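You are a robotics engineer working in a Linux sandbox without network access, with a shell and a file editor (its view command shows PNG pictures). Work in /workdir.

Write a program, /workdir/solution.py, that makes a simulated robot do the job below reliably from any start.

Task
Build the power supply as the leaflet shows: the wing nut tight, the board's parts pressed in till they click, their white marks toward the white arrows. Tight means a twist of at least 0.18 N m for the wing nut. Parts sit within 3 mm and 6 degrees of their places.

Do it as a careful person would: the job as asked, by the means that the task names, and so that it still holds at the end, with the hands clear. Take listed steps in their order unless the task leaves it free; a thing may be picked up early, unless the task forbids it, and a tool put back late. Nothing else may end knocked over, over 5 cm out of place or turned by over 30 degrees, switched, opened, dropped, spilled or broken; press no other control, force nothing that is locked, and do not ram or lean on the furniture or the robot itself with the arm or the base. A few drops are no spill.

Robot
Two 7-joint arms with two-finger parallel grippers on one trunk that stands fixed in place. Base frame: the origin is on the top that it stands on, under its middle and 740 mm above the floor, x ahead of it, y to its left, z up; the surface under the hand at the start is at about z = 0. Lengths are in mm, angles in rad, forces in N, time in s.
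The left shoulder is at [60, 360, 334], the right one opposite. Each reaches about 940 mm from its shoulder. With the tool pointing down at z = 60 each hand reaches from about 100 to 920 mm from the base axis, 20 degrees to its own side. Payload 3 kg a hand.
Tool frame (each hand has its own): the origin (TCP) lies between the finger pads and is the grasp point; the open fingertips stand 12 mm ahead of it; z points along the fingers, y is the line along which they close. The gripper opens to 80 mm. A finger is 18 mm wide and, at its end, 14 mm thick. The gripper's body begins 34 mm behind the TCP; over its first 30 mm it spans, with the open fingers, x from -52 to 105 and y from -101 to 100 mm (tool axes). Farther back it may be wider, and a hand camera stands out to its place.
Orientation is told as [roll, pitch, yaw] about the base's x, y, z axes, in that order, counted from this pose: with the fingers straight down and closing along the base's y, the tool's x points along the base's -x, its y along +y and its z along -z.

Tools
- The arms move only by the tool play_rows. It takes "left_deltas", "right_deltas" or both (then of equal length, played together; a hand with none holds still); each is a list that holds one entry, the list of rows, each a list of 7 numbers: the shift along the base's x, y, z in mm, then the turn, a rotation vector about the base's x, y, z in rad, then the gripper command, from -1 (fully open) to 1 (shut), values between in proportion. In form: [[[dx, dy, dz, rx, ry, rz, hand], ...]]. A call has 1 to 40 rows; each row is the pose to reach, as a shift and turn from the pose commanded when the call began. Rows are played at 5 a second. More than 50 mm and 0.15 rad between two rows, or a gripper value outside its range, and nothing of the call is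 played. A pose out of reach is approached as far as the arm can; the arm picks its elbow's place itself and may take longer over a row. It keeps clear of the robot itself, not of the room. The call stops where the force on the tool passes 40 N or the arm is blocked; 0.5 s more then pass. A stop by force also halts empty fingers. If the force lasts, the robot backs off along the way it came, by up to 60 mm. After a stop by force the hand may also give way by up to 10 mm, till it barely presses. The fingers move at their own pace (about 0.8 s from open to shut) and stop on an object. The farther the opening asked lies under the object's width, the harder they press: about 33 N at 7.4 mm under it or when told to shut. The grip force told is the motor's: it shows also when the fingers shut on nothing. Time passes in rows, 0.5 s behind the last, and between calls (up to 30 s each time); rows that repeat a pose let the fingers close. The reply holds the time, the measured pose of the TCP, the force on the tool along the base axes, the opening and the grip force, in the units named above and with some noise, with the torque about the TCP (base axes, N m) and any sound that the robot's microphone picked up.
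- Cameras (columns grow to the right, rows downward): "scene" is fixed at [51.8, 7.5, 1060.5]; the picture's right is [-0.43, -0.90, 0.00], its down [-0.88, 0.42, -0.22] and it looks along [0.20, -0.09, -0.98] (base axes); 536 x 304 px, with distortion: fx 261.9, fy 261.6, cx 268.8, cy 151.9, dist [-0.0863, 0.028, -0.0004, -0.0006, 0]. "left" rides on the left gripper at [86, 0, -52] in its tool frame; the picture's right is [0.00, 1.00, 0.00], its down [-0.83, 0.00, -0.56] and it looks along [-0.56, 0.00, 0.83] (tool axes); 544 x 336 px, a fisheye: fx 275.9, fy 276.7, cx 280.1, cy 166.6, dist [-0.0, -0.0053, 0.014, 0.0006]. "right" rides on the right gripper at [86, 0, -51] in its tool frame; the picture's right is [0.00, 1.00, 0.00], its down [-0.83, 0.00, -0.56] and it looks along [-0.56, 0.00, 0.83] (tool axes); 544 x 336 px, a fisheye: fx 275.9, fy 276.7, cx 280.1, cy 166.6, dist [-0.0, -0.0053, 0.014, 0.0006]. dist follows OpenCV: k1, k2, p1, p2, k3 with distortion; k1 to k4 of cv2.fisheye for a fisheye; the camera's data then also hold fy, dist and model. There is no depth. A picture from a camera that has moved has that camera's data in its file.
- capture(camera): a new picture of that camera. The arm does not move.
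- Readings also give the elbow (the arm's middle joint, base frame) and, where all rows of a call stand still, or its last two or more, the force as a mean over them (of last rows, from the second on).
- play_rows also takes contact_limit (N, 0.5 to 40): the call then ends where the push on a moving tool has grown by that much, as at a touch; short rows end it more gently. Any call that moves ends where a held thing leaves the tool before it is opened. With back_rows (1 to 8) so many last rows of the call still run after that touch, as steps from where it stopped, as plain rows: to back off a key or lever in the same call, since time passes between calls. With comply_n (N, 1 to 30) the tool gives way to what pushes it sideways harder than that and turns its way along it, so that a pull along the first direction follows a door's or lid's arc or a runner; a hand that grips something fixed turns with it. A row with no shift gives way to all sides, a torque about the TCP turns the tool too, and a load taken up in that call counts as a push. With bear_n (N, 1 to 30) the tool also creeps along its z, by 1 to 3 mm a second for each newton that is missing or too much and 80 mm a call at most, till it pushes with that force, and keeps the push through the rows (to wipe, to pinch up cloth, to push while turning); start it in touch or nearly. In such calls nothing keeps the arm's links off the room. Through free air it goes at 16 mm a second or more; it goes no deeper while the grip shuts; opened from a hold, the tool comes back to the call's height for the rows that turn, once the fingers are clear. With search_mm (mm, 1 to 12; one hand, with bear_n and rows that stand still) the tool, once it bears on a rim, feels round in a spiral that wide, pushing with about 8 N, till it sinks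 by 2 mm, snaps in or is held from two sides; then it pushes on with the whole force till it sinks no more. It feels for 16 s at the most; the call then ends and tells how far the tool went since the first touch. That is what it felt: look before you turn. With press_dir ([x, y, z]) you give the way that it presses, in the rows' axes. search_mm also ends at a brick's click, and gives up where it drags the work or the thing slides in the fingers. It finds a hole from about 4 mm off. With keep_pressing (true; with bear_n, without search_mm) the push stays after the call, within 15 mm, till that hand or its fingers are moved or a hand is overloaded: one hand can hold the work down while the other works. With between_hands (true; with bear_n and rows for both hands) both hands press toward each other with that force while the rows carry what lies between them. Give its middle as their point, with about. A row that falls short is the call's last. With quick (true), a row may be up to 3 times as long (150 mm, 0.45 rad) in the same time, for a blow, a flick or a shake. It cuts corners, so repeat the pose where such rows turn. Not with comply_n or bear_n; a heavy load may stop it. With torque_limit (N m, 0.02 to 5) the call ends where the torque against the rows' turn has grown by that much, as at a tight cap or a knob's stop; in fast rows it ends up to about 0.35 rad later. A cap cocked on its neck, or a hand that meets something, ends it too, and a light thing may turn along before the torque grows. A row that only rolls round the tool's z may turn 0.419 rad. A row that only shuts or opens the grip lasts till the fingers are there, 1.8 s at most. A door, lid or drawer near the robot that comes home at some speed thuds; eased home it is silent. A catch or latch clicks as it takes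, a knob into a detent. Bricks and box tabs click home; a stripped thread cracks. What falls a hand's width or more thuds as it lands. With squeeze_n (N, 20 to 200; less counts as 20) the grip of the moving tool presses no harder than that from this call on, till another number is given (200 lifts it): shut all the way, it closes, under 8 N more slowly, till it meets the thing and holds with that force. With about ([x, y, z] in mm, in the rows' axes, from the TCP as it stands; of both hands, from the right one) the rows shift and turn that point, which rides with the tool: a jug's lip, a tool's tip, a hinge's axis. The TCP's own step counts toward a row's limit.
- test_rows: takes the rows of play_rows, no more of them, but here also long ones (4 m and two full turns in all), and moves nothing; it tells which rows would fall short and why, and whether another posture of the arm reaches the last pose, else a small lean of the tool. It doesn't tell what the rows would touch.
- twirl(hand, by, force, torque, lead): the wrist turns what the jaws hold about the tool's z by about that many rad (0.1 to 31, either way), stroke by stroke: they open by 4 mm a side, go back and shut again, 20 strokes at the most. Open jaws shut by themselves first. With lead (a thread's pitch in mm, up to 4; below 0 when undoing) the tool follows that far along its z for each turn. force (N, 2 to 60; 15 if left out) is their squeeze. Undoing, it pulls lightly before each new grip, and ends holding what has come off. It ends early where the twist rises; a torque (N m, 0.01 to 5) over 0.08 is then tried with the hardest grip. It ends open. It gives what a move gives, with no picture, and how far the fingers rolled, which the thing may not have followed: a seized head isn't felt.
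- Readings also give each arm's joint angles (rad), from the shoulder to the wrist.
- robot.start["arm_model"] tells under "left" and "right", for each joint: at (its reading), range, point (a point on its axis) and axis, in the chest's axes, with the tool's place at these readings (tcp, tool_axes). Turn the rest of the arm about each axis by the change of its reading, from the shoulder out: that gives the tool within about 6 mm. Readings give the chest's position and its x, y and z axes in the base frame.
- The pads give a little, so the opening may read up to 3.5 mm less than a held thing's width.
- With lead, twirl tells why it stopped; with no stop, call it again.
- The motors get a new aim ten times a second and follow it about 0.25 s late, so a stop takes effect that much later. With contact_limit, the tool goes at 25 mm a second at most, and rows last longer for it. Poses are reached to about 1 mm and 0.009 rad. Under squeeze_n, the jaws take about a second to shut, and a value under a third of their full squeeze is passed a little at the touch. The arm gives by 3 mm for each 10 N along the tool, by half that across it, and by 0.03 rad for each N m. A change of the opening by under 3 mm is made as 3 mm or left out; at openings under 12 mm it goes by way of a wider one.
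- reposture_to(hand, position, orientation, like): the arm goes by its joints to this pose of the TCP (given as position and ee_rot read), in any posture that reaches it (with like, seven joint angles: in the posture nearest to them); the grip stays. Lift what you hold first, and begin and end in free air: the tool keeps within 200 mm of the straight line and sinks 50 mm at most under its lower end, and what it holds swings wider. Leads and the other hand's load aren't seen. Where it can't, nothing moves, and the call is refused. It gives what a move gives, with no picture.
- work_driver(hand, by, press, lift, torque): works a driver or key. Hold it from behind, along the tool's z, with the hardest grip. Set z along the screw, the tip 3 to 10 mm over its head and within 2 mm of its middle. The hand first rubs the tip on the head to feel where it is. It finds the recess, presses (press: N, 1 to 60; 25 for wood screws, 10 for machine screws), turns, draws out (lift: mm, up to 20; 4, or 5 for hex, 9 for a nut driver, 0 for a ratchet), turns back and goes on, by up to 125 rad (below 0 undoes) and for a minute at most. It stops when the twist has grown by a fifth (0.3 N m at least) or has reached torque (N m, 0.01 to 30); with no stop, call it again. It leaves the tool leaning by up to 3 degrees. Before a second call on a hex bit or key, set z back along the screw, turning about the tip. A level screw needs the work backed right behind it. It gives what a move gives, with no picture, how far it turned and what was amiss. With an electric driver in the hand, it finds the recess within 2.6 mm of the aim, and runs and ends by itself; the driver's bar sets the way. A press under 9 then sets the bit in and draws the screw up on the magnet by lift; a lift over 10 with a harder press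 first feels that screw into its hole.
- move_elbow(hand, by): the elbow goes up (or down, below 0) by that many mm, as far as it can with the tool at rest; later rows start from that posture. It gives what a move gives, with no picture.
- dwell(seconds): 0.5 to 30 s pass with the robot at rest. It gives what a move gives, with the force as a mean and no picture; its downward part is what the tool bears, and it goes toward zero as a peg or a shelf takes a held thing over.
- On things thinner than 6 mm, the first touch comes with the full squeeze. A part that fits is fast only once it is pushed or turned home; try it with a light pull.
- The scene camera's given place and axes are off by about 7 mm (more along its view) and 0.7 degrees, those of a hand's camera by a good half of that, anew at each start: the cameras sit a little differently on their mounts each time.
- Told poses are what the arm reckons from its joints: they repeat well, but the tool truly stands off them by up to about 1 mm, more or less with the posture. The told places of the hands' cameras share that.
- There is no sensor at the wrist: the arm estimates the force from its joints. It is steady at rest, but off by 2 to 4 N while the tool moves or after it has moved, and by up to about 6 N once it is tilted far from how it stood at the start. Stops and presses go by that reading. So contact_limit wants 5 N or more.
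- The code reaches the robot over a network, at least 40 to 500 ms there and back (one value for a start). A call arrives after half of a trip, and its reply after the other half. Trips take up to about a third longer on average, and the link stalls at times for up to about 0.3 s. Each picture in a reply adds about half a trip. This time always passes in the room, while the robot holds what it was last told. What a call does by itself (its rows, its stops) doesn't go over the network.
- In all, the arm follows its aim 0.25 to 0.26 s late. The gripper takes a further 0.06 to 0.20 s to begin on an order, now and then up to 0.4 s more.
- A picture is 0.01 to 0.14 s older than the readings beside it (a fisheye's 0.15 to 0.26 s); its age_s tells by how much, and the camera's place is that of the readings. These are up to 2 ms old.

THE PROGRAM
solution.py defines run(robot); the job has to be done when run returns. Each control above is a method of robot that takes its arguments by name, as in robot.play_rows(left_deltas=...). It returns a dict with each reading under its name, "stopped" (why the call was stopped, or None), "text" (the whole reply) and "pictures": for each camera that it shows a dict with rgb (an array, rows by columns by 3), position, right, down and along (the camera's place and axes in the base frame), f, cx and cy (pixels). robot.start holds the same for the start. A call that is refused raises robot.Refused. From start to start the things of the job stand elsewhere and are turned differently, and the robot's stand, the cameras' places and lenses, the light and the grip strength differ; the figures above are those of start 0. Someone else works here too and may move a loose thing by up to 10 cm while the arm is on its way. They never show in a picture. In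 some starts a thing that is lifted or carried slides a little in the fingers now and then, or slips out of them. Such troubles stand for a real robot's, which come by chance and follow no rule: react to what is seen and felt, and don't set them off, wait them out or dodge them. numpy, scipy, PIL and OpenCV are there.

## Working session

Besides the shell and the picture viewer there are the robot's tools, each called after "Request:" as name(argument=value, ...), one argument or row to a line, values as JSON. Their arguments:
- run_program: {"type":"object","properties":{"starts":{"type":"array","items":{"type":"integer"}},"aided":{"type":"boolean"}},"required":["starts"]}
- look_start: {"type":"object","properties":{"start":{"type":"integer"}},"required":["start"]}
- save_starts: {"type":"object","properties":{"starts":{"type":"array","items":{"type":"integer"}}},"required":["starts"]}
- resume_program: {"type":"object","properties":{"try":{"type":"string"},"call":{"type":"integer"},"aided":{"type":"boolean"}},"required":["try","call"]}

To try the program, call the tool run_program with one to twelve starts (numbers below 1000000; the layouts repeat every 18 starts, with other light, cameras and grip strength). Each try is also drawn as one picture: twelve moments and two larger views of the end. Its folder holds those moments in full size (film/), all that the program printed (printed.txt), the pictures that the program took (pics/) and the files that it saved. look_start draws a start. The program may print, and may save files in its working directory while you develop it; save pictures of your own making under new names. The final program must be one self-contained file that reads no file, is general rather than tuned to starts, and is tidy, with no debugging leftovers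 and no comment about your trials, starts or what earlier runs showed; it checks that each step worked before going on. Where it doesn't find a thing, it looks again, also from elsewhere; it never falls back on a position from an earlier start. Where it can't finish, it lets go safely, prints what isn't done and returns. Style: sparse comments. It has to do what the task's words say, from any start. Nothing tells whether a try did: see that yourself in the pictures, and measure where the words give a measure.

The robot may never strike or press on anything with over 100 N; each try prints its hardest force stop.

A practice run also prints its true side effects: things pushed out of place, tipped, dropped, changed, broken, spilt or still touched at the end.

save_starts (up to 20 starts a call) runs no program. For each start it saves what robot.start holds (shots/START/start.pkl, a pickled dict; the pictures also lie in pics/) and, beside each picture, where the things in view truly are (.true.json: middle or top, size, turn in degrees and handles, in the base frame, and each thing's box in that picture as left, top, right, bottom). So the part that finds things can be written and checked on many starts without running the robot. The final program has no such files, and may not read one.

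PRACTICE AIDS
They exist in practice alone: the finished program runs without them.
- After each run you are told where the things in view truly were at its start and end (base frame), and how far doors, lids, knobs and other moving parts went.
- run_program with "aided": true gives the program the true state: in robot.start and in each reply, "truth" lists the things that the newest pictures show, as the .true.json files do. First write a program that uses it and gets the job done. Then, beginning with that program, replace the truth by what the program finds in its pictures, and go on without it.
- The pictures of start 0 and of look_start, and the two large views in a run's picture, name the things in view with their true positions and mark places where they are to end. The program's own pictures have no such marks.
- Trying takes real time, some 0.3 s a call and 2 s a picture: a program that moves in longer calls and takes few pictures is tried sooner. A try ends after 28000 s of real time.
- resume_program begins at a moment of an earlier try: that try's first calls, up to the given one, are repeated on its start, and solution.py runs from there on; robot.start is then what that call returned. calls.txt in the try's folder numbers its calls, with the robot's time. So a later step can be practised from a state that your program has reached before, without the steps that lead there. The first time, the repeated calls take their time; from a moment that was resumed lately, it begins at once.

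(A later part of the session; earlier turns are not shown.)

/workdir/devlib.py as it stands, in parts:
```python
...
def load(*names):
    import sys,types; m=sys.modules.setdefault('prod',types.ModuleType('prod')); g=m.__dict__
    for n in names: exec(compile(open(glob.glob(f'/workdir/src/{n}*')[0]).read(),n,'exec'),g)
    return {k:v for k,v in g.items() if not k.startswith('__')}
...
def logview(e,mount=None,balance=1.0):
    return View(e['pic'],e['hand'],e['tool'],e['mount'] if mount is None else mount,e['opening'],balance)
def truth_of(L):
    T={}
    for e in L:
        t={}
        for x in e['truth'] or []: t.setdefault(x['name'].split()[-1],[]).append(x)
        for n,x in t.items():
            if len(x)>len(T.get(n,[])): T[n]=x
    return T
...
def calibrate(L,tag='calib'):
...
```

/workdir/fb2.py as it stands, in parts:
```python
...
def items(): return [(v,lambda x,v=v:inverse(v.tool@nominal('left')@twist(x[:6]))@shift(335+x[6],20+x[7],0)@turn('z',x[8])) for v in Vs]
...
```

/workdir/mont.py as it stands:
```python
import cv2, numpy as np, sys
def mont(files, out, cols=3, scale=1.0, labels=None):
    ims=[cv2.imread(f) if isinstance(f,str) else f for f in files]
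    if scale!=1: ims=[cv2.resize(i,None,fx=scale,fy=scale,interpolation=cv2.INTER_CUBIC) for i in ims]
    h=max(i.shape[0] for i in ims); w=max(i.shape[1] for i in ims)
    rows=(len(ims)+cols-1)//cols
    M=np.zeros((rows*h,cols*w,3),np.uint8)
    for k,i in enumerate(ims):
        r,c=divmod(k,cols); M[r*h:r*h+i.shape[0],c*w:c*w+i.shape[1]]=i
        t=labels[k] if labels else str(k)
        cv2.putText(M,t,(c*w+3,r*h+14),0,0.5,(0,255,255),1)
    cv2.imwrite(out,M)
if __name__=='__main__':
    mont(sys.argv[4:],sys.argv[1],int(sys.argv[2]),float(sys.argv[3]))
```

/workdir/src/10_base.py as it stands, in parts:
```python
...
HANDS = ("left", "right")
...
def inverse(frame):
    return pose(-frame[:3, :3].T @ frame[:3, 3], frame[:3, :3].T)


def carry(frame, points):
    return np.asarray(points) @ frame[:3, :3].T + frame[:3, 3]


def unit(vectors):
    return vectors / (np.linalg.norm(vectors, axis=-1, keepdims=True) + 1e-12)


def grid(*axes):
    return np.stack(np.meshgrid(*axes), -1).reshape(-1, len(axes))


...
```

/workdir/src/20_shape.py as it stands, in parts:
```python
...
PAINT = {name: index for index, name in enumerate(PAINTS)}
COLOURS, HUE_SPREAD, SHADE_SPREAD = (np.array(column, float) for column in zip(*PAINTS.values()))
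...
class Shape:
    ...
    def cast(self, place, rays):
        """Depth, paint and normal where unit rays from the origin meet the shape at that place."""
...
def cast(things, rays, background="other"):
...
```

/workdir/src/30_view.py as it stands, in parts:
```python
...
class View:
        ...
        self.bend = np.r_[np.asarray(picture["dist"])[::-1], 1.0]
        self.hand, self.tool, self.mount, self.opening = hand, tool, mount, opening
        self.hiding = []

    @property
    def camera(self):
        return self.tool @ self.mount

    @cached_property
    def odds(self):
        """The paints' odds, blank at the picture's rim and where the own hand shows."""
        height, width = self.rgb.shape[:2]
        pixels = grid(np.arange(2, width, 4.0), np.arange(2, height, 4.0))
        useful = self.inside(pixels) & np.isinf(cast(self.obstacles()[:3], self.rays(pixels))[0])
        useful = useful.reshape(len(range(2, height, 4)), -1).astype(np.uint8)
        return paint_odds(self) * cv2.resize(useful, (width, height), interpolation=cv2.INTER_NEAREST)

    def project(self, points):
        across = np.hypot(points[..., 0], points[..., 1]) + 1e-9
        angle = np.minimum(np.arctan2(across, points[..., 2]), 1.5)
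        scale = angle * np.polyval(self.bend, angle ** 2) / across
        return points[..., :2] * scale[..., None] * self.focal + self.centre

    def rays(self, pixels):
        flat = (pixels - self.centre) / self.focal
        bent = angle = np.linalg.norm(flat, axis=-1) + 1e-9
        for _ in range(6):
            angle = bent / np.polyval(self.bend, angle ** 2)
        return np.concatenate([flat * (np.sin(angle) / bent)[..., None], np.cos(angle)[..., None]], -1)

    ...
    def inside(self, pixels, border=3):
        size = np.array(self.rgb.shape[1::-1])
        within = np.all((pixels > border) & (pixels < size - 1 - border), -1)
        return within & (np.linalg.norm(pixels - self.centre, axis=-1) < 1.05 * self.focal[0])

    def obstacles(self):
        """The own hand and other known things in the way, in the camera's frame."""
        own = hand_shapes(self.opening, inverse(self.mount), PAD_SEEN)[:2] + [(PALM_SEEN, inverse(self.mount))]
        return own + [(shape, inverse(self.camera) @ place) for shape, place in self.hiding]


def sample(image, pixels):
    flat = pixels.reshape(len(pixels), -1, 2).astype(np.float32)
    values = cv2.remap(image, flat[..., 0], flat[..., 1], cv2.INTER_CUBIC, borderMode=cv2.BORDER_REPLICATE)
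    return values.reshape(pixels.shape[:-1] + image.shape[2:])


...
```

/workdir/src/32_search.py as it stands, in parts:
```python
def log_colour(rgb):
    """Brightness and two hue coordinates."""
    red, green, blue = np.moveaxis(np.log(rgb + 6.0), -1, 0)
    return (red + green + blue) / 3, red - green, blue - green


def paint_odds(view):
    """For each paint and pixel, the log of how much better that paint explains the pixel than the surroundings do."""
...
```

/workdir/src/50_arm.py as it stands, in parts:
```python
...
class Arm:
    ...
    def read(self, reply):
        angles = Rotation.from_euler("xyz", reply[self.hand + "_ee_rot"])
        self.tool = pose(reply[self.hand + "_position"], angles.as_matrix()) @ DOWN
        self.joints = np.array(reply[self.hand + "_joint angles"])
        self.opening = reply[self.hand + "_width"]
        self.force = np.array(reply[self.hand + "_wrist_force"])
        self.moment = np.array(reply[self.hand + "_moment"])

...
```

```bash
cd /workdir; cat src/50_arm.py src/55_motion.py
```

```text
# ---------------------------------------------------------------- arms

def hand_balls(opening):
    """Balls (x, y, z, radius) in the tool's frame that enclose the hand and wrist."""
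    balls = [(0, y, z, 27) for y in np.linspace(-84, 84, 7) for z in (-51, -82)]
    balls += [(-36, 0, -60, 29), (50, 0, -70, 18), (88, 0, -51, 21), (0, 0, -130, 62)]
    balls += [(0, side * (opening / 2 + y), z, r) for side in (-1, 1) for y, z, r in ((7, 3, 15), (17, -20, 18))]
    return np.array(balls, float)


def segment_distance(points, first, last):
    run = last - first
    share = np.clip(np.sum((points - first) * run, -1) / np.sum(run * run, -1), 0, 1)
    return np.linalg.norm(points - first - share[..., None] * run, axis=-1)


class Arm:
    """One arm's kinematics and its present state."""

    def __init__(self, hand, start):
        model, chest = start["arm_model"][hand], np.array(start["chest position"])
        self.hand = hand
        self.pivots, self.axes = np.array(model["point"]) + chest, unit(np.array(model["axis"]))
        self.rest, (self.low, self.high) = np.array(model["at"]), np.array(model["range"]).T
        self.high[3], self.low[5] = min(self.high[3], 2.9), max(self.low[5], 0.0)   # folded further, links meet
        self.rest_tool = pose(model["tcp"] + chest, Rotation.from_matrix(np.transpose(model["tool_axes"])).as_matrix())
        self.crosses = np.array([np.cross(np.eye(3), axis) for axis in self.axes])
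        self.shoulder = self.pivots[0]
        self.side = np.sign(self.shoulder[1])
        self.read(start)
        self.aim, self.asked, self.squeeze = self.tool, self.opening, None
        self.mount, self.balance = TOLD_MOUNT, 1.0
        self.load = None

    def read(self, reply):
        angles = Rotation.from_euler("xyz", reply[self.hand + "_ee_rot"])
        self.tool = pose(reply[self.hand + "_position"], angles.as_matrix()) @ DOWN
        self.joints = np.array(reply[self.hand + "_joint angles"])
        self.opening = reply[self.hand + "_width"]
        self.force = np.array(reply[self.hand + "_wrist_force"])
        self.moment = np.array(reply[self.hand + "_moment"])

    def forward(self, joints):
        """Tool positions and axes, and the joints' pivots and axes, for rows of joint angles."""
        joints = np.atleast_2d(joints)
        spin, offset = np.tile(np.eye(3), (len(joints), 1, 1)), np.zeros((len(joints), 3))
        pivots, axes = np.zeros((2, len(joints), 7, 3))
        for j, cross in enumerate(self.crosses):
            pivots[:, j], axes[:, j] = spin @ self.pivots[j] + offset, spin @ self.axes[j]
            angle = (joints[:, j] - self.rest[j])[:, None, None]
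            spin = spin @ (np.eye(3) + np.sin(angle) * cross + (1 - np.cos(angle)) * (cross @ cross))
            offset = pivots[:, j] - spin @ self.pivots[j]
        return spin @ self.rest_tool[:3, 3] + offset, spin @ self.rest_tool[:3, :3], pivots, axes

    def tool_at(self, joints):
        position, spin = self.forward(joints)[:2]
        return pose(position[0], spin[0])

    def solve(self, target, seeds, steps=40):
        """Joint angles near the seeds that reach the target, which of them do, and how nimble they are."""
        joints = np.atleast_2d(seeds).copy()
        for _ in range(steps):
            position, spin, pivots, axes = self.forward(joints)
            turning = Rotation.from_matrix(target[:3, :3] @ spin.transpose(0, 2, 1)).as_rotvec()
            error = np.c_[(target[:3, 3] - position) / 400, turning]
            rates = np.concatenate([np.cross(axes, position[:, None] - pivots) / 400, axes], 2)
            square = rates.transpose(0, 2, 1) @ rates
            if np.abs(error).max() < 2e-4:
                break
            step = (rates @ np.linalg.solve(square + 1e-3 * np.eye(6), error[..., None]))[..., 0]
            step *= np.minimum(1, 0.5 / (np.abs(step).max(1, keepdims=True) + 1e-9))
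            joints = np.clip(joints + step, self.low + 0.07, self.high - 0.07)
        return joints, np.linalg.norm(error, axis=1) < 2e-3, np.sqrt(np.abs(np.linalg.eigvalsh(square)[:, 0]))

    def balls(self, joints):
        """Centres and radii of balls round the links (the first LINK_BALLS), the hand and its load."""
        position, spin, pivots, axes = self.forward(joints)
        shoulder, upper, elbow, wrist = (pivots[:, j] for j in (1, 2, 3, 4))
        forearm = axes[:, 4] * np.sign(np.sum(axes[:, 4] * (wrist - elbow), 1))[:, None]
        back = -spin[:, :, 2]
        links = [(shoulder + (upper - shoulder) * share, 66) for share in (0.3, 0.6, 0.9)]
        links += [(elbow + axes[:, 3] * side, 66) for side in (-45, 45)]
        links += [(wrist - forearm * length, 64) for length in (330, 255)]
        links += [(wrist - forearm * length + axes[:, 5] * side * out, 54) for side in (-1, 1)
                  for length, out in ((175, 25), (90, 55), (0, 70))]
        links += [(wrist, 58), (position + back * 175, 55), (position + back * 225, 55)]
        carried = hand_balls(self.opening)
        if self.load is not None:
            carried = np.vstack([carried, self.load.ball()])
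        centres = np.concatenate([np.stack([centre for centre, _ in links], 1),
                                  position[:, None] + carried[:, :3] @ spin.transpose(0, 2, 1)], 1)
        return centres, np.r_[[radius for _, radius in links], carried[:, 3]], pivots


LINK_BALLS, FOREARM_BALLS, WRIST_BALLS = 16, 7, 9


def camera_pose(picture):
    axes = np.c_[picture["right"], picture["down"], picture["along"]]
    return pose(picture["position"], Rotation.from_matrix(axes).as_matrix())


# ---------------------------------------------------------------- moving

MAST = np.array([[10, 0, 70], [-150, 0, 800]], float)
MAST_FOOT = Shape(1e3).box(-10, 0, 165, 60, 0, 100, "other").rod(0, 0, 100, 0, 60, "other")
ARM_FOOT = Shape(1e3).rod(0, 0, 150, 0, 150, "other").box(-85, 0, 140, 190, 0, 25, "other").box(
    -70, 0, 140, 130, 0, 130, "other")


class Motion:
    """Moves the arms without touching the room, the things on the bench or each other."""

    def __init__(self, robot):
        self.robot = robot
        self.arms = [Arm(hand, robot.start) for hand in HANDS]
        self.random = np.random.default_rng(0)
        self.reply = robot.start

    def bulk(self):
        """Rough shapes and places of all that stands in the room."""
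        raise NotImplementedError

    def other(self, arm):
        return self.arms[1 - self.arms.index(arm)]

    def call(self, control, **arguments):
        self.reply = getattr(self.robot, control)(**arguments)
        for arm in self.arms:
            arm.read(self.reply)
        return self.reply

    def fixed_distance(self, points):
        room = [points[..., 2], segment_distance(points, *MAST) - 30, MAST_FOOT.distance(np.eye(4), points)]
        for arm in self.arms:
            room.append(ARM_FOOT.distance(shift(*arm.shoulder[:2]), points))
        return np.min(room, 0)

    def clearance(self, arm, joints, with_hand=True, partner=None):
        """The room that the arm has in each posture. `partner` is a posture for the other arm, met hand to hand."""
        centres, radii, pivots = arm.balls(joints)
        if not with_hand:
            centres, radii = centres[:, :LINK_BALLS], radii[:LINK_BALLS]
        room = self.fixed_distance(centres)
        for shape, place in self.bulk():
            room = np.minimum(room, shape.distance(place, centres))
        mate = self.other(arm)
        mate_centres, mate_radii, _ = mate.balls(mate.joints if partner is None else partner)
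        apart = np.linalg.norm(centres[:, :, None] - mate_centres[0], axis=-1) - mate_radii
        if partner is not None:
            apart[:, LINK_BALLS:, LINK_BALLS:] = np.inf
        room = np.minimum(room, apart.min(-1))
        for column, first, radius in ((mate.shoulder, 0, 102), (arm.shoulder, FOREARM_BALLS, 72)):
            far = centres[:, first:]
            trunk = np.minimum(segment_distance(far, column * (1, 1, 0), column) - radius,
                               np.linalg.norm(far - column, axis=-1) - 100)
            room[:, first:] = np.minimum(room[:, first:], trunk)
        upper = segment_distance(centres[:, LINK_BALLS - 3:], pivots[:, 1:2], pivots[:, 2:3]) - 62
        room[:, LINK_BALLS - 3:] = np.minimum(room[:, LINK_BALLS - 3:], upper)
        return (room - radii).min(1)

    def postures(self, arm, stations, partner=None, last_with_hand=False):
        """Postures at the first station from which the tool can glide through the others: (cost, joints), best first."""
        seeds = self.random.uniform(arm.low, arm.high, (130, 7))
        seeds[:60, [1, 3, 5]] = self.random.normal((0, 2.2, 1), 0.4, (60, 3))
        seeds[:60, [0, 2, 4]] *= 0.4
        seeds[0] = arm.joints
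        first, good, nimble = arm.solve(stations[0], seeds)
        first, nimble = first[good], nimble[good]
        if not len(first):
            return []
        joints, slack = first, np.minimum(first - arm.low, arm.high - first)
        room = self.clearance(arm, first, partner=partner)
        for before, station in zip(stations, stations[1:]):
            distance, angle = gap(before, station)
            for step in blend(before, station, int(max(distance / 50, angle / 25)) + 1):
                moved, good, now_nimble = arm.solve(step, joints, 12)
                good &= np.abs(moved - joints).max(1) < 0.7
                joints, nimble = moved, np.minimum(nimble, now_nimble)
                slack = np.minimum(slack, np.minimum(joints - arm.low, arm.high - joints))
                room = np.minimum(room, np.where(good, self.clearance(arm, joints, last_with_hand, partner), -1))
        cost = (12 * np.sum(np.maximum(0.45 - slack, 0) ** 2, 1) + 60 * np.maximum(0.2 - nimble, 0) ** 2
                + (np.maximum(40 - room, 0) / 30) ** 2 + 0.04 * np.sum((first - arm.joints) ** 2, 1)
                + 0.12 * np.sum(first[:, [2, 4]] ** 2, 1) + 0.05 * first[:, 0] ** 2)
        order = [k for k in np.argsort(cost) if room[k] > 3 and slack[k].min() > 0.1 and nimble[k] > 0.04]
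        return [(cost[k], first[k]) for k in order]

    def route(self, arm, goal, partner=None):
        """Joint angles to pass on a clear way to the goal, or None."""
        ends = np.array([arm.joints, goal])
        tight = self.clearance(arm, ends, partner=partner)

        def free(first, last):
            line = np.linspace(first, last, int(np.abs(last - first).max() / 0.03) + 2)
            away = np.abs(line[:, None] - ends).max(2)
            needed = np.minimum(25, (np.minimum(tight, 25) - 2 + 40 * np.maximum(away - 0.1, 0)).min(1))
            return all(np.all(self.clearance(arm, line[k::4], partner=partner) > needed[k::4])
                       for k in (0, 2, 1, 3) if k < len(line))

        if free(*ends):
            return [goal]
        trees = [[(ends[0], None)], [(ends[1], None)]]
        for attempt in range(1200):
            grown, target = trees[attempt % 2], trees[1 - attempt % 2]
            wish = np.clip(self.random.normal(ends[0] + self.random.random() * (ends[1] - ends[0]),
                                              0.3 + attempt / 400), arm.low + 0.1, arm.high - 0.1)
            near = min(grown, key=lambda node: np.sum((node[0] - wish) ** 2))
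            node = (near[0] + (wish - near[0]) * min(1, 0.7 / np.abs(wish - near[0]).max()), near)
            if not free(near[0], node[0]):
                continue
            grown.append(node)
            across = min(target, key=lambda other: np.sum((other[0] - node[0]) ** 2))
            if free(node[0], across[0]):
                head, tail = (node, across) if attempt % 2 == 0 else (across, node)
                way = lineage(head)[::-1] + lineage(tail)
                short = [0]
                while short[-1] < len(way) - 1:
                    here = short[-1]
                    short.append(next(k for k in range(len(way) - 1, here, -1)
                                      if k == here + 1 or free(way[here], way[k])))
                return [way[k] for k in short[1:]]
        return None

    def travel(self, arm, goal, target=None, partner=None):
        """Goes to a posture through free air; False if there is no way."""
        for _ in range(4):
            way = self.route(arm, goal, partner)
            if way is None:
                return False
            stops = np.vstack([np.linspace(first, last, int(np.abs((last - first) * SWING).max()) + 2)[1:]
                               for first, last in zip([arm.joints] + way, way)])
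            if all(self.reposture(arm, joints, target if k == len(stops) - 1 else None)
                   for k, joints in enumerate(stops)):
                return True
        return False

    def reposture(self, arm, joints, target=None, splits=2):
        target = arm.tool_at(joints) if target is None else target
        angles = Rotation.from_matrix((target @ DOWN)[:3, :3]).as_euler("xyz")
        try:
            self.call("reposture_to", hand=arm.hand, position=target[:3, 3].tolist(),
                      orientation=angles.tolist(), like=joints.tolist())
        except self.robot.Refused as refusal:
            debug("refused", refusal, arm.joints, joints)
            return (splits > 0 and self.reposture(arm, (arm.joints + joints) / 2, None, splits - 1)
                    and self.reposture(arm, joints, target, splits - 1))
        arrived = gap(arm.tool, target)[0] < 4 and not self.reply["stopped"]
        if not arrived or np.abs(arm.joints - joints).max() > 0.2: debug("reposture off", self.reply["stopped"], gap(arm.tool, target), arm.joints - joints)
        arm.aim = target if arrived else arm.tool
        return arrived

    def reach(self, arm, stations, options=None, partner=None):
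        """Brings the tool to the first station, in a posture that suits the others; False if it cannot."""
        options = self.postures(arm, stations, partner) if options is None else options
        tried = []
        for _, joints in options:
            if len(tried) < 3 and all(np.abs(joints - old).max() > 0.8 for old in tried):
                if self.travel(arm, joints, stations[0], partner):
                    return True
                tried.append(joints)
        return False

    def play(self, arm, targets, opening=None, **options):
        """Plays one row for each pose. Gives why the call was stopped, or None."""
        if opening is not None:
            arm.asked = opening
        grip = float(np.clip(1 - arm.asked / 40, -1, 1))
        rows = [[*(target[:3, 3] - arm.aim[:3, 3]).tolist(),
                 *Rotation.from_matrix(target[:3, :3] @ arm.aim[:3, :3].T).as_rotvec().tolist(), grip]
                for target in targets]
        self.call("play_rows", **{arm.hand + "_deltas": [rows]}, **options)
        distance, angle = gap(arm.tool, targets[-1])
        astray = self.reply["stopped"] or "bear_n" in options or distance > 6 or angle > 2
        if astray and not options: debug("astray", self.reply["stopped"], distance, angle, arm.joints)
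        arm.aim = arm.tool if astray else targets[-1]
        return self.reply["stopped"]

    def glide(self, arm, target, step=30, opening=None, **options):
        """Moves the tool in a straight line, by `step` in each row."""
        distance, angle = gap(arm.aim, target)
        count = min(int(max(distance / step, angle / 7)) + 1, 38)
        return self.play(arm, blend(arm.aim, target, count) + [target], opening, **options)

    def jaws(self, arm, opening, squeeze=None):
        options = {} if squeeze is None else {"squeeze_n": squeeze}
        self.play(arm, [arm.aim] * 3, opening, **options)

    def look(self, arm):
        picture = self.robot.capture(camera=arm.hand)["pictures"][arm.hand]
        camera = camera_pose(picture)
        tool = pose(arm.tool[:3, 3], camera[:3, :3] @ TOLD_MOUNT[:3, :3].T)
        view = View(picture, arm.hand, tool, arm.mount, arm.opening, arm.balance)
        record(view, picture, self)
        return view


SWING = np.array([1.1, 1.1, 1.1, 1.1, 0.8, 0.8, 0.3])
TOLD_MOUNT = shift(86.5, 0, -51.7) @ turn("y", -34.2) @ turn("z", 90)


def blend(first, last, count):
    turning = Rotation.from_matrix(last[:3, :3] @ first[:3, :3].T).as_rotvec()
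    return [pose(first[:3, 3] + (last[:3, 3] - first[:3, 3]) * share,
                 Rotation.from_rotvec(turning * share).as_matrix() @ first[:3, :3])
            for share in np.arange(1, count + 1) / count]


def lineage(node):
    return [] if node is None else [node[0]] + lineage(node[1])


def viewpoint(arm, spot, yaw, tilt, distance):
    """The tool's pose at which the camera looks at the spot, `tilt` degrees off the vertical."""
    camera = turn("z", yaw) @ turn("y", 34.2 - tilt) @ DOWN @ pose(axes=TOLD_MOUNT[:3, :3])
    return shift(*spot) @ camera @ shift(z=-distance) @ inverse(TOLD_MOUNT)
```

```bash
cd /workdir; cat mk.sh expbase.py exp.py devlib.py; sed -n '/def find/,$p' parts0.py
```

```text
#!/bin/sh
cd /workdir; cat src/[0-5]*.py "$@" > solution.py; python -c "import solution"
def truths(reply):
    T={}
    for t in reply['truth']: T.setdefault(t['name'].split()[-1],[]).append(t)
    return T
LEAF=Shape(1e3).prism([(-100,0),(100,0),(45,268),(33,268)],-213,213,'white',FRONT)
class Exp(Motion):
    def __init__(s,robot):
        super().__init__(robot); s.things=[(Shape(1e3).box(700,0,600,3000,0,275,'other'),np.eye(4)),(Shape(1e3).box(780,0,200,3000,0,2750,'other'),np.eye(4)),(Shape(1e3).box(300,0,600,1300,0,65,'other'),np.eye(4))]
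    def bulk(s): return s.things
    def known(s,T):
        s.things=[]
        for n,ts in T.items():
            for t in ts:
                F=shift(*t['centre'][:2])@turn('z',t['yaw']+90); z=t['foot_top_z'][1]
                if n=='leaflet': s.things.append((LEAF,F))
                elif n in('chassis','holder'): s.things.append((Shape(1e3).box(0,0,t['size'][1],t['size'][0],0,z,'other'),F))
                else: s.things.append((Shape(1e3).box(0,0,max(t['size']),max(t['size']),0,z,'other'),F))
        c=T['chassis'][0]['centre']; s.things.append((Shape(1e3).box(c[0]+500,0,200,3000,0,2000,'other'),np.eye(4)))
    def park(s,arm):
        s.reach(arm,[shift(330,arm.side*520,340)@DOWN])
def calib(c,ch):
    for arm in c.arms:
        S=[]; TAG[0]='calib'; B=shift(*ch); px=[]
        for dy,yaw,tilt,dist in((-40,0,34,175),(-40,85,25,175),(-40,0,0,200),(-40,-85,25,175),(-40,-170*arm.side,25,185)):
            if c.reach(arm,[viewpoint(arm,ch+(0,dy,16),yaw,tilt,dist)]):
                v=c.look(arm); S.append((v.tool,sight_board(v,B)[0])); px.append(v.rgb.reshape(-1,3))
        arm.mount,arm.board=solve_mount(S,B); px=np.vstack(px)
        ok=(px[:,2]>1.2*px[:,0])&(px[:,1]>1.08*px[:,0])&(px[:,2]>px[:,1]); arm.balance=COLOURS[0]/np.median(px[ok],0)
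        c.park(arm)
def lookat(c,arms,p,count=2,dist=165):
    for arm in arms:
        Vs=[]
        for yaw,tilt in((0,34),(-100,30),(100,30),(50,20),(-50,20),(180,30),(0,5),(140,30),(-140,30)):
            V=viewpoint(arm,p,yaw,tilt,dist)
            if len(Vs)<count and c.reach(arm,[V]): Vs.append(c.look(arm))
        if Vs: return arm,Vs
def run(robot):
    t0=time.time(); c=Exp(robot); T=truths(robot.start)
    try:
        for arm in c.arms:
            c.glide(arm,shift(z=max(0,350-arm.tool[2,3]))@arm.aim)
        c.park(c.arms[1])
        for arm in c.arms:
            for x,y in ((400,90),(230,100),(250,420),(420,400)):
                TAG[0]='survey'
                if c.reach(arm,[viewpoint(arm,(x,y*arm.side,0),0,0,420)]): c.look(arm)
                else: debug('no survey',x,y)
                for n,ts in truths(c.reply).items():
                    if len(ts)>=len(T.get(n,[])): T[n]=ts
            c.park(arm)
        c.known(T); ch=np.array(T['chassis'][0]['centre'])*[1,1,0]; calib(c,ch)
        debug('end',time.time()-t0,c.reply['time'])
    finally: save_log()
import pickle, glob, os
from mont import mont
def load(*names):
    import sys,types; m=sys.modules.setdefault('prod',types.ModuleType('prod')); g=m.__dict__
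    for n in names: exec(compile(open(glob.glob(f'/workdir/src/{n}*')[0]).read(),n,'exec'),g)
    return {k:v for k,v in g.items() if not k.startswith('__')}
globals().update(load('10','20','25','27','30','32','34','36','50','55'))
NOM=np.array([[0,-.8271,-.5622],[1,0,0],[0,-.5622,.8271]])
def campose(p): return pose(p['position'],Rotation.from_matrix(np.c_[p['right'],p['down'],p['along']]).as_matrix())
def nominal(h): return pose([86,0,-52 if h=='left' else -51],Rotation.from_matrix(NOM).as_matrix())
def mkview(e,corr=np.zeros(6)):
    h=e['hand']; N=nominal(h)
    return View(e['pic'],h,campose(e['pic'])@inverse(N),N@twist(corr),e['last'][h+'_width'])
def overlay(v,shape,place,scale=4,pad=12,box=None,gain=1,bg='mat',draw=True,size=None):
    E=Edges(v,shape,place,1,bg); uv=v.project(carry(place,shape.ends[E.index]))
    allp=v.project(carry(place,shape.corners if box is None else box)).reshape(-1,2)
    x0,y0=np.clip(allp.min(0)-pad,0,[540,330]).astype(int); x1,y1=np.clip(allp.max(0)+pad,[x0+3,y0+3],[544,336]).astype(int)
    if size: scale=size/max(x1-x0,y1-y0)
    im=np.clip(255*(v.rgb[y0:y1,x0:x1,::-1]/255)**(1/gain),0,255).astype(np.uint8)
    im=cv2.resize(im,None,fx=scale,fy=scale,interpolation=cv2.INTER_CUBIC)
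    if draw:
        for a,b in ((uv-[x0,y0]+.5)*scale-.5):
            a,b=a+(b-a)*.25,a+(b-a)*.75
            cv2.line(im,tuple((a*16).astype(int).tolist()),tuple((b*16).astype(int).tolist()),(255,0,255),1,cv2.LINE_AA,4)
    return cv2.rotate(im,cv2.ROTATE_180)
def fitdims(items,build,dims,free,nx,sx,rounds=(5,3,2,2,2),bg='mat',verbose=True,x=None,sd=1.5):
    """items: list of (view, locate(x)); joint fit of dims and x"""
    dims=dict(dims); x=np.zeros(nx) if x is None else x.copy(); d0=np.array([dims[k] for k in free]); sx=np.array(sx,float)
    for reach in rounds:
        sh=build(**dims); mids=sh.ends.mean(1); dm=[]
        for k in free:
            s2=build(**{**dims,k:dims[k]+1e-4}); dm.append((s2.ends.mean(1)-mids)*1e4 if len(s2.ends)==len(mids) else 0*mids)
        S=[];J=[]
        for v,loc in items:
            T=loc(x); E=Edges(v,sh,T,reach+1,bg)
            if not len(E.index): continue
            f=lambda T,P:np.sum((v.project(carry(T,P))-E.spot)*E.across,1)
            J.append(np.array([f(loc(x+np.eye(nx)[i]*sx[i]*1e-3),E.points)*1e3 for i in range(nx)]+[f(T,E.points+m[E.index]*sd*1e-3)*1e3 for m in dm]).T); S.append(E)
        cuts=np.cumsum([len(e.index) for e in S])[:-1]; J=np.vstack(J); w=np.concatenate([e.weight for e in S]); z=np.zeros(J.shape[1])
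        z0=np.r_[x/sx,(np.array([dims[k] for k in free])-d0)/sd]
        for width in np.geomspace(.7*reach,max(.25*reach,.6),8):
            now=J@z; found,trust=np.hstack([e.nearest(a,width) for e,a in zip(S,np.split(now,cuts))])
            W=J.T*(trust*w/(.7*width)**2); H=W@J+np.eye(len(z)); z+=np.linalg.solve(H,W@(found-now)-(z+z0))
        x=x+z[:nx]*sx
        for k,dz in zip(free,z[nx:]): dims[k]+=dz*sd
        if verbose: print('rms',np.sqrt(np.sum(trust*(found-now)**2)/trust.sum()).round(3),'share',np.mean(np.minimum(trust/.3,1)).round(2),len(w))
    sig=np.sqrt(np.diag(np.linalg.inv(H)))[nx:]*sd
    if verbose: print(', '.join(f'{k}={dims[k]:.2f}'+(f'(±{s:.1f})' if s>.15 else '') for k,s in zip(free,sig)))
    return dims,x

def logview(e,mount=None,balance=1.0):
    return View(e['pic'],e['hand'],e['tool'],e['mount'] if mount is None else mount,e['opening'],balance)
def truth_of(L):
    T={}
    for e in L:
        t={}
        for x in e['truth'] or []: t.setdefault(x['name'].split()[-1],[]).append(x)
        for n,x in t.items():
            if len(x)>len(T.get(n,[])): T[n]=x
    return T
np.set_printoptions(precision=2,suppress=True,linewidth=170)
def calibrate(L,tag='calib'):
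    T=truth_of(L); B=shift(*T['chassis'][0]['centre'][:2]); M={}; W={}
    for h in HANDS:
        Vs=[logview(e,TOLD_MOUNT) for e in L if e['hand']==h and e['tag']==tag]
        if not Vs: continue
        M[h],P=solve_mount([(v.tool,sight_board(v,B)[0]) for v in Vs],B)
        x=untwist(inverse(TOLD_MOUNT)@M[h]); y=untwist(inverse(B)@P); print(h,x[:3],np.degrees(x[3:]),y[:3],np.degrees(y[5]).round(2))
        px=np.vstack([e['pic']['rgb'].reshape(-1,3) for e in L if e['hand']==h]).astype(float)
        ok=(px[:,2]>1.2*px[:,0])&(px[:,1]>1.08*px[:,0])&(px[:,2]>px[:,1]); W[h]=COLOURS[0]/np.median(px[ok],0)
    return M,W
def find(n,Vs,spot,r=9,sh=None,z=0,verbose=False):
    sh=sh or BUILD[n]()
    places=[shift(z=z)@set_down(sh,spot,turn('z',y)@R) for R in RESTS[n] for y in YAWS.get(n,range(0,360,15))]
    out=[]
    for sc,P in best_places(Vs,sh,places,grid(np.arange(-r,r+1,1.5),np.arange(-r,r+1,1.5),[0]),3):
        P,_,_=best_spin(Vs,sh,P,list(SPINS.get(n,[0])))
        P,share=refine(Vs,sh,P,[2,2,1,.1,.1,.15],(6,4,3,2))
        P,s2,mg=best_spin(Vs,sh,P,list(SPINS.get(n,[0])))
        out.append((s2*share,P,sc,s2,share,mg))
    out.sort(key=lambda o:-o[0])
    if verbose: print(n,[np.array(o[2:]).round(2).tolist() for o in out])
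    return out[0][1]
```

```bash
cd /workdir; cat mont.py; cat > tmp/sv.py <<'E'
import sys; sys.path.insert(0,'/workdir')
from devlib import *
L=pickle.load(open(f'runs/011_start{sys.argv[1]}/log.pkl','rb'))
ims=[cv2.rotate(e['pic']['rgb'][...,::-1],cv2.ROTATE_180) for e in L if e['tag']=='survey']
rows=[np.hstack(ims[i:i+2]) for i in range(0,8,2)]
cv2.imwrite('tmp/a.png',np.vstack(rows))
print({n:[(np.round(t['centre']).tolist(),round(t['yaw']),round(t['tilt'])) for t in ts] for n,ts in truth_of(L).items()})
E
python tmp/sv.py 7; cat runs/011_start7/printed.txt | tail -5; ls -la --time-style=full-iso runs/011*/printed.txt
```

```text
import cv2, numpy as np, sys
def mont(files, out, cols=3, scale=1.0, labels=None):
    ims=[cv2.imread(f) if isinstance(f,str) else f for f in files]
    if scale!=1: ims=[cv2.resize(i,None,fx=scale,fy=scale,interpolation=cv2.INTER_CUBIC) for i in ims]
    h=max(i.shape[0] for i in ims); w=max(i.shape[1] for i in ims)
    rows=(len(ims)+cols-1)//cols
    M=np.zeros((rows*h,cols*w,3),np.uint8)
    for k,i in enumerate(ims):
        r,c=divmod(k,cols); M[r*h:r*h+i.shape[0],c*w:c*w+i.shape[1]]=i
        t=labels[k] if labels else str(k)
        cv2.putText(M,t,(c*w+3,r*h+14),0,0.5,(0,255,255),1)
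    cv2.imwrite(out,M)
if __name__=='__main__':
    mont(sys.argv[4:],sys.argv[1],int(sys.argv[2]),float(sys.argv[3]))
{'seat': [([318.0, 323.0, 8.0], -49, 0)], 'transformer': [([511.0, 280.0, 14.0], 80, 0)], 'disc': [([520.0, 19.0, 8.0], -156, 0)], 'nut': [([406.0, 229.0, 7.0], 41, 90)], 'capacitor': [([520.0, -375.0, 13.0], 55, 90), ([211.0, 0.0, 13.0], -83, 90)], 'card': [([422.0, -278.0, 35.0], -93, 2)], 'sink': [([535.0, -186.0, 11.0], 18, 90)], 'fuse': [([292.0, -335.0, 5.0], 38, 0)], 'relay': [([464.0, -274.0, 18.0], -7, 90)], 'knob': [([621.0, -328.0, 10.0], -149, 0)], 'plug': [([291.0, -387.0, 8.0], 120, 90)], 'chassis': [([385.0, 20.0, 30.0], -90, 0)], 'leaflet': [([674.0, 0.0, 133.0], -90, 0)], 'holder': [([423.0, -306.0, 11.0], -93, 0)]}
  . end 28.81 85.8
-rw-r--r-- 1 agent agent 19 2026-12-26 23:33:45.501401180 +0000 runs/011_start11/printed.txt
-rw-r--r-- 1 agent agent 19 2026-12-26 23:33:42.770068596 +0000 runs/011_start15/printed.txt
-rw-r--r-- 1 agent agent 19 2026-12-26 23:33:50.429401360 +0000 runs/011_start16/printed.txt
-rw-r--r-- 1 agent agent 19 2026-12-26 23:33:41.914056877 +0000 runs/011_start2/printed.txt
-rw-r--r-- 1 agent agent 19 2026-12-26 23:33:43.630404134 +0000 runs/011_start7/printed.txt
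-rw-r--r-- 1 agent agent 19 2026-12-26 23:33:52.801895398 +0000 runs/011_start9/printed.txt
```

View /workdir/tmp/a.png

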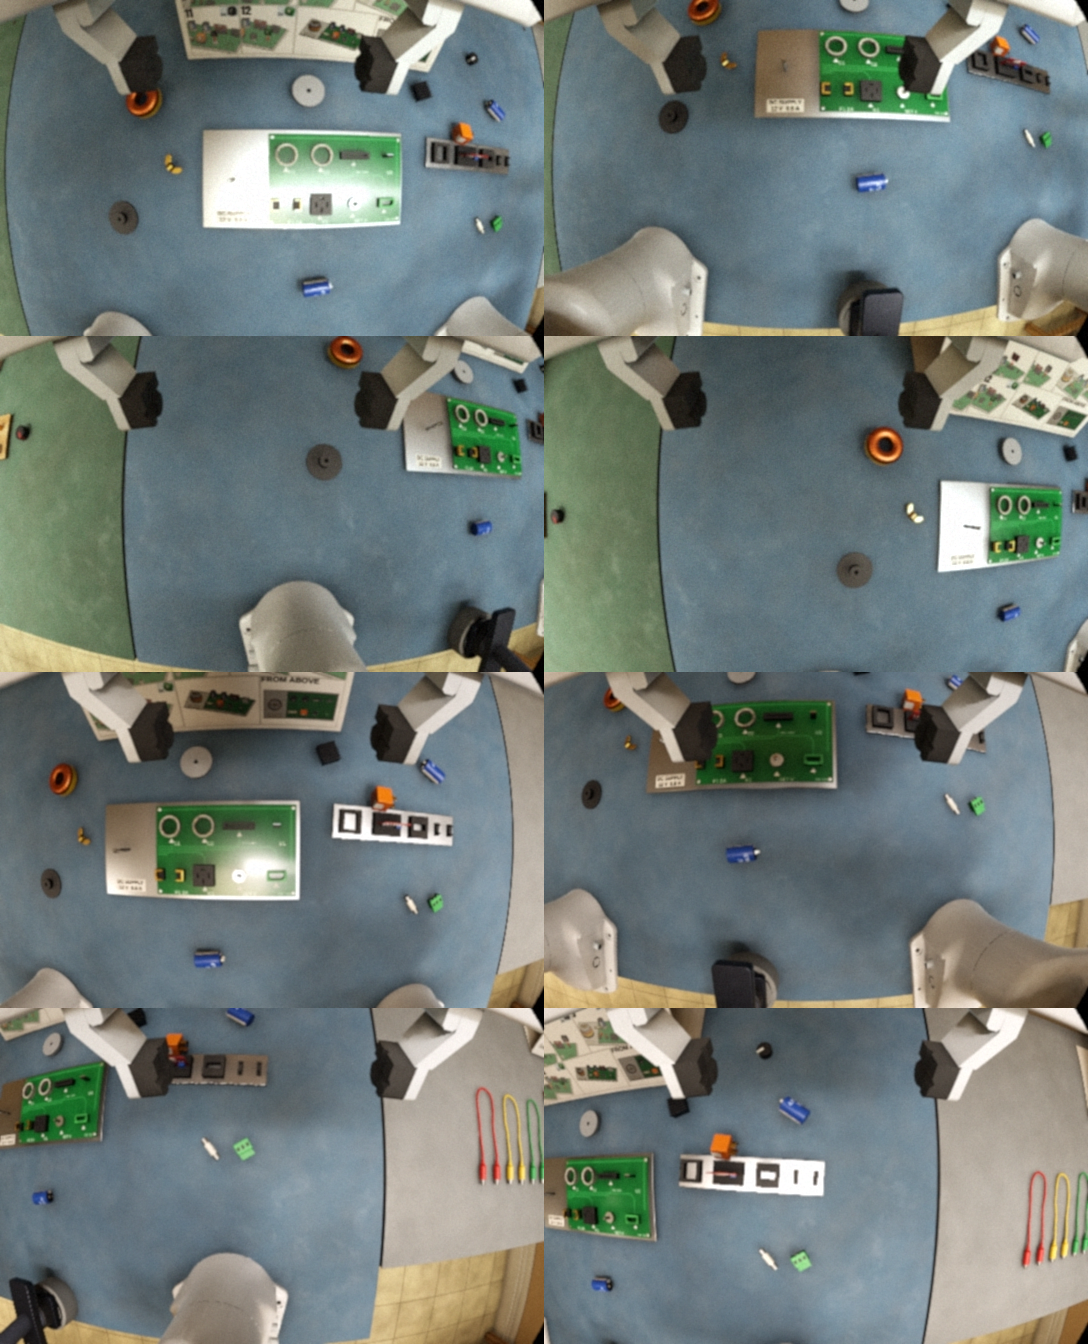

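```bash
cd /workdir
python - <<'E'
import re
s=open('src/30_view.py').read()
old=s[s.index('    @cached_property\n    def odds'):s.index('    def project')]
new='''    def free_pixels(self, obstacles):
        """True inside the picture's rim, where none of the obstacles shows."""
        height, width = self.rgb.shape[:2]
        pixels = grid(np.arange(1, width, 2.0), np.arange(1, height, 2.0))
        free = self.inside(pixels) & np.isinf(cast(obstacles, self.rays(pixels))[0])
        free = cv2.erode(free.reshape(height // 2, -1).astype(np.uint8), np.ones((3, 3)))
        return cv2.resize(free, (width, height), interpolation=cv2.INTER_NEAREST)

    @cached_property
    def odds(self):
        """The paints' odds, blank at the picture's rim and where the own hand shows."""
        return paint_odds(self) * self.free_pixels(self.obstacles()[:3])

'''
open('src/30_view.py','w').write(s.replace(old,new))
E
cat > src/38_survey.py <<'E'

# ---------------------------------------------------------------- finding things on the bench

CELL = 3.0
BENCH_X, BENCH_Y = np.arange(0, 720, CELL), np.arange(-690, 690, CELL)


def white_balance(pictures):
    """The gains that give the mat its usual colour."""
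    pixels = np.vstack([rgb[::3, ::3].reshape(-1, 3) for rgb in pictures]).astype(float)
    red, green, blue = pixels.T
    return COLOURS[PAINT["mat"]] / np.median(pixels[(blue > 1.2 * red) & (green > 1.08 * red) & (blue > green)], 0)


def bench_map(views, layer, height):
    """The mean of what the views show at that height over the bench, the nearer ones counting more."""
    points = grid(BENCH_X, BENCH_Y, [height])
    total, weights = np.zeros((2, len(points)))
    for view in views:
        sight = points - view.camera[:3, 3]
        pixels = view.pixels(points).astype(np.float32).reshape(len(BENCH_Y), -1, 2)
        value, free = (cv2.remap(image.astype(np.float32), pixels, None, cv2.INTER_LINEAR).ravel()
                       for image in (layer(view), view.free_pixels(view.obstacles())))
        weight = (free > 0.99) * (400 / np.linalg.norm(sight, axis=1)) ** 4
        total, weights = total + weight * value, weights + weight
    return (total / (weights + 0.02)).reshape(len(BENCH_Y), -1)


def patches(marked, least):
    """The bench points of each connected patch of at least that area, the largest first."""
    labels, count = ndimage.label(marked, np.ones((3, 3)))
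    found = [np.argwhere(labels == k + 1) for k in range(count)]
    found = [np.c_[BENCH_X[cells[:, 1]], BENCH_Y[cells[:, 0]]] for cells in found if len(cells) * CELL ** 2 >= least]
    return sorted(found, key=len, reverse=True)


def off_mat(view):
    return view.odds[PAINT["mat"]] < -0.7


def best_views(views, spot, count):
    """The views that show the spot unhidden and largest."""
    def merit(view):
        around = spot + 14 * grid([-1, 0, 1], [-1, 0, 1], [0])
        seen = carry(inverse(view.camera), around)
        distance = np.linalg.norm(seen, axis=1)
        free = view.inside(view.project(seen)) & (cast(view.obstacles(), unit(seen))[0] > distance)
        return free.mean() ** 2 / distance.mean()
    merits = [merit(view) for view in views]
    return [views[k] for k in np.argsort(merits)[::-1][:count] if merits[k] > 0.35 * max(merits)]
E
sed -i "s/'36','50'/'36','38','50'/" devlib.py
cat > tmp/s1.py <<'E'
import sys,time; sys.path.insert(0,'/workdir')
from devlib import *
out=[]
for s in (7,9,11,15,16,2):
    L=pickle.load(open(f'runs/011_start{s}/log.pkl','rb'))
    M,W=calibrate(L); pickle.dump((M,W),open(f'tmp/cal{s}.pkl','wb'))
    W={h:white_balance([e['pic']['rgb'] for e in L if e['hand']==h and e['tag']=='survey']) for h in HANDS}
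    V=[logview(e,M[e['hand']],W[e['hand']]) for e in L if e['tag']=='survey']
    t=time.time(); m=bench_map(V,off_mat,5); g=bench_map(V,lambda v:v.odds[PAINT['pcb']]>0.5,16); print(time.time()-t,W)
    out.append((np.dstack([m,g,m]).transpose(1,0,2)[::-1,::-1]*255).astype(np.uint8))
mont(out,'tmp/a.png',2,1.3)
E
python tmp/s1.py
```

```text
left [-1.58  1.43 -2.  ] [ 0.29 -0.26 -0.02] [-0.08  0.76  0.04] -0.27
right [3.95 1.12 1.38] [ 0.3  -0.07  0.02] [ 0.35  0.29 -0.05] -0.27
0.5389020442962646 {'left': array([0.92, 0.97, 1.06]), 'right': array([0.89, 0.98, 1.06])}
left [ 1.71 -1.08 11.33] [ 0.61 -0.1   0.24] [-0.3  -0.06  0.05] -0.03
right [ 0.78 -4.09 10.13] [-0.14  0.04  0.37] [-0.11  0.44  0.25] 0.27
0.4729340076446533 {'left': array([1.05, 1.1 , 1.19]), 'right': array([1.  , 1.06, 1.15])}
left [-0.37 -0.39  6.91] [-0.22 -0.28  0.06] [-0.31 -0.16 -0.17] -0.22
right [ 3.88  0.52 -2.54] [ 0.3  -0.38 -0.05] [ 0.1   0.44 -0.05] -0.05
0.49454283714294434 {'left': array([0.98, 1.05, 1.18]), 'right': array([0.86, 0.91, 1.02])}
left [-0.77 -1.56  3.56] [-0.11  0.17  0.29] [0.27 0.81 0.16] -0.11
right [ 0.86 -1.17 -2.41] [-0.15  0.31 -0.06] [-0.55  0.08 -0.04] 0.08
0.5090761184692383 {'left': array([0.99, 1.04, 1.14]), 'right': array([0.94, 1.  , 1.11])}
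left [ 1.22  0.1  -0.79] [-0.38 -0.05  0.23] [0.03 0.31 0.07] -0.1
right [ 2.13 -1.02 -6.26] [-0.06 -0.31 -0.34] [-0.14  0.21 -0.09] 0.13
0.5199429988861084 {'left': array([1.2 , 1.26, 1.41]), 'right': array([0.97, 1.05, 1.17])}
left [ 2.21  0.   -4.59] [ 0.36 -0.64 -0.11] [ 0.05  0.25 -0.09] 0.13
right [2.62 4.65 8.56] [-0.01  0.08 -0.09] [ 0.59 -0.53  0.11] -0.33
0.5400874614715576 {'left': array([0.99, 1.1 , 1.19]), 'right': array([2.57, 2.37, 1.64])}
```

View /workdir/tmp/a.png

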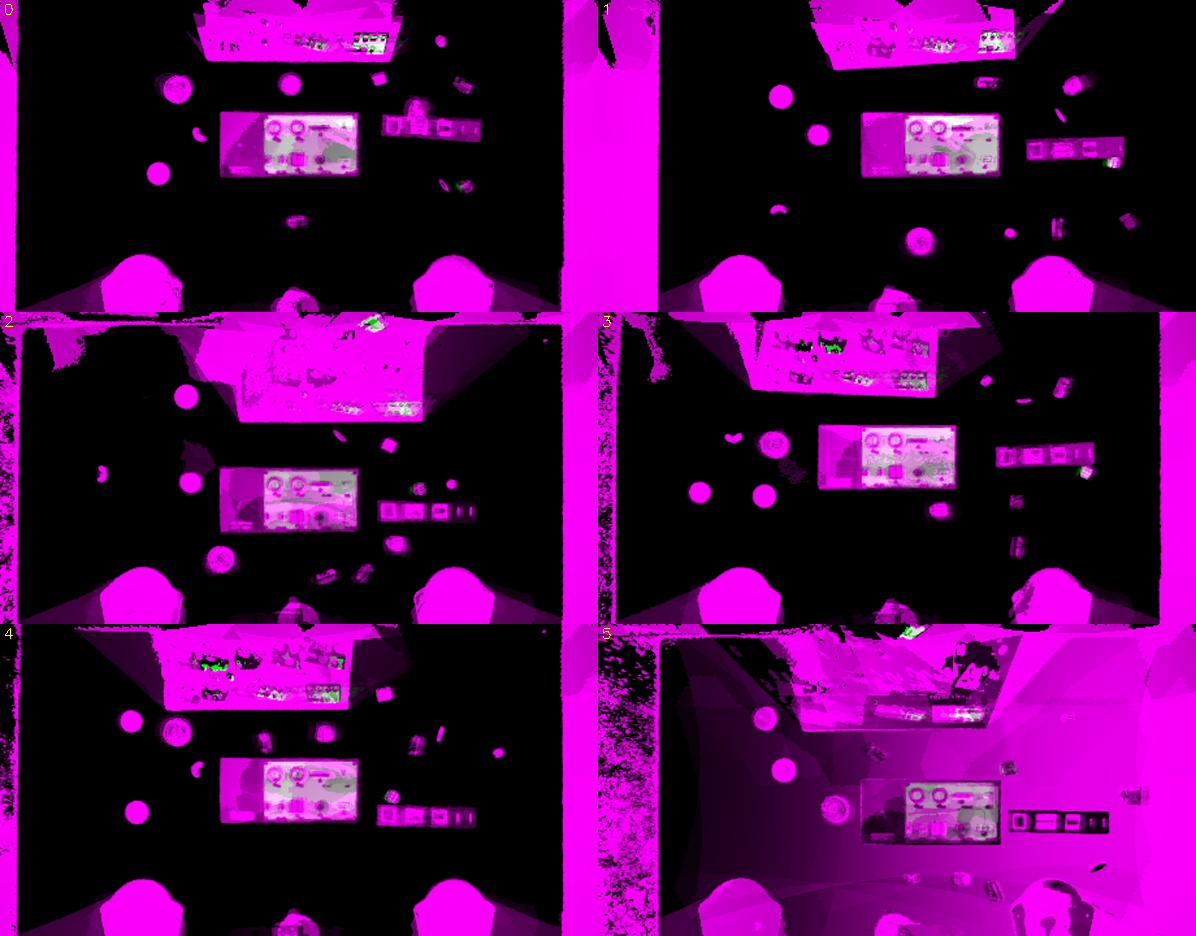

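```bash
cd /workdir; python - <<'E'
s=open('src/38_survey.py').read()
old=s[s.index('def white_balance'):s.index('def bench_map')]
new='''def white_balance(views):
    """The gains that give the mat, which fills most of the bench, its usual colour."""
    points, colours = grid(np.arange(120, 520, 8.0), np.arange(-520, 520, 8.0), [0]), []
    for view in views:
        pixels = view.pixels(points)
        near = np.linalg.norm(points[:, :2] - view.camera[:2, 3], axis=1) < 330
        colours.append(sample(view.rgb, pixels[near & view.inside(pixels)]))
    colours = np.vstack(colours)
    blueness = colours[:, 2] / (colours[:, 0] + colours[:, 1] + 12)
    return COLOURS[PAINT["mat"]] / np.median(colours[blueness > np.quantile(blueness, 0.4)], 0)


'''
s=s.replace(old,new)
s=s.replace("    return view.odds[PAINT[\"mat\"]] < -0.7\n","""    shade, warm, cool = (now - usual for now, usual in zip(log_colour(cv2.GaussianBlur(view.rgb, (0, 0), 0.7)),
                                                          log_colour(COLOURS[PAINT["mat"]])))
    return (warm ** 2 + cool ** 2) / 0.17 ** 2 + (shade / 1.0) ** 2 > 1
""")
open('src/38_survey.py','w').write(s)
s=open('devlib.py').read()
old=s[s.index("        px=np.vstack([e['pic']"):s.index("    return M,W")]
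s=s.replace(old,"        W[h]=white_balance([logview(e) for e in L if e['hand']==h and e['tag']=='survey'])\n")
open('devlib.py','w').write(s)
E
cat > tmp/s1.py <<'E'
import sys,time; sys.path.insert(0,'/workdir')
from devlib import *
out=[]
for s in (7,9,11,15,16,2):
    L=pickle.load(open(f'runs/011_start{s}/log.pkl','rb'))
    M,W=pickle.load(open(f'tmp/cal{s}.pkl','rb'))
    W={h:white_balance([logview(e) for e in L if e['hand']==h and e['tag']=='survey']) for h in HANDS}; pickle.dump((M,W),open(f'tmp/cal{s}.pkl','wb'))
    V=[logview(e,M[e['hand']],W[e['hand']]) for e in L if e['tag']=='survey']
    t=time.time(); m=bench_map(V,off_mat,5); print(time.time()-t,W)
    out.append((np.dstack([m,m,m]).transpose(1,0,2)[::-1,::-1]*255).astype(np.uint8))
out+= [cv2.rotate(V[k].rgb.clip(0,255).astype(np.uint8)[...,::-1],cv2.ROTATE_180)[:240,42:502] for k in (0,4)]
mont(out,'tmp/a.png',2,1.3)
E
python tmp/s1.py
```

```text
0.17777776718139648 {'left': array([0.9 , 0.95, 1.04]), 'right': array([0.88, 0.98, 1.06])}
0.1530439853668213 {'left': array([1.03, 1.08, 1.18]), 'right': array([0.99, 1.06, 1.13])}
0.14673852920532227 {'left': array([1.02, 1.11, 1.28]), 'right': array([0.84, 0.9 , 1.02])}
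0.1497969627380371 {'left': array([0.97, 1.02, 1.12]), 'right': array([0.92, 0.98, 1.08])}
0.15335559844970703 {'left': array([1.23, 1.29, 1.44]), 'right': array([0.97, 1.05, 1.18])}
0.15042972564697266 {'left': array([1.08, 1.25, 1.42]), 'right': array([0.92, 1.09, 1.26])}
```

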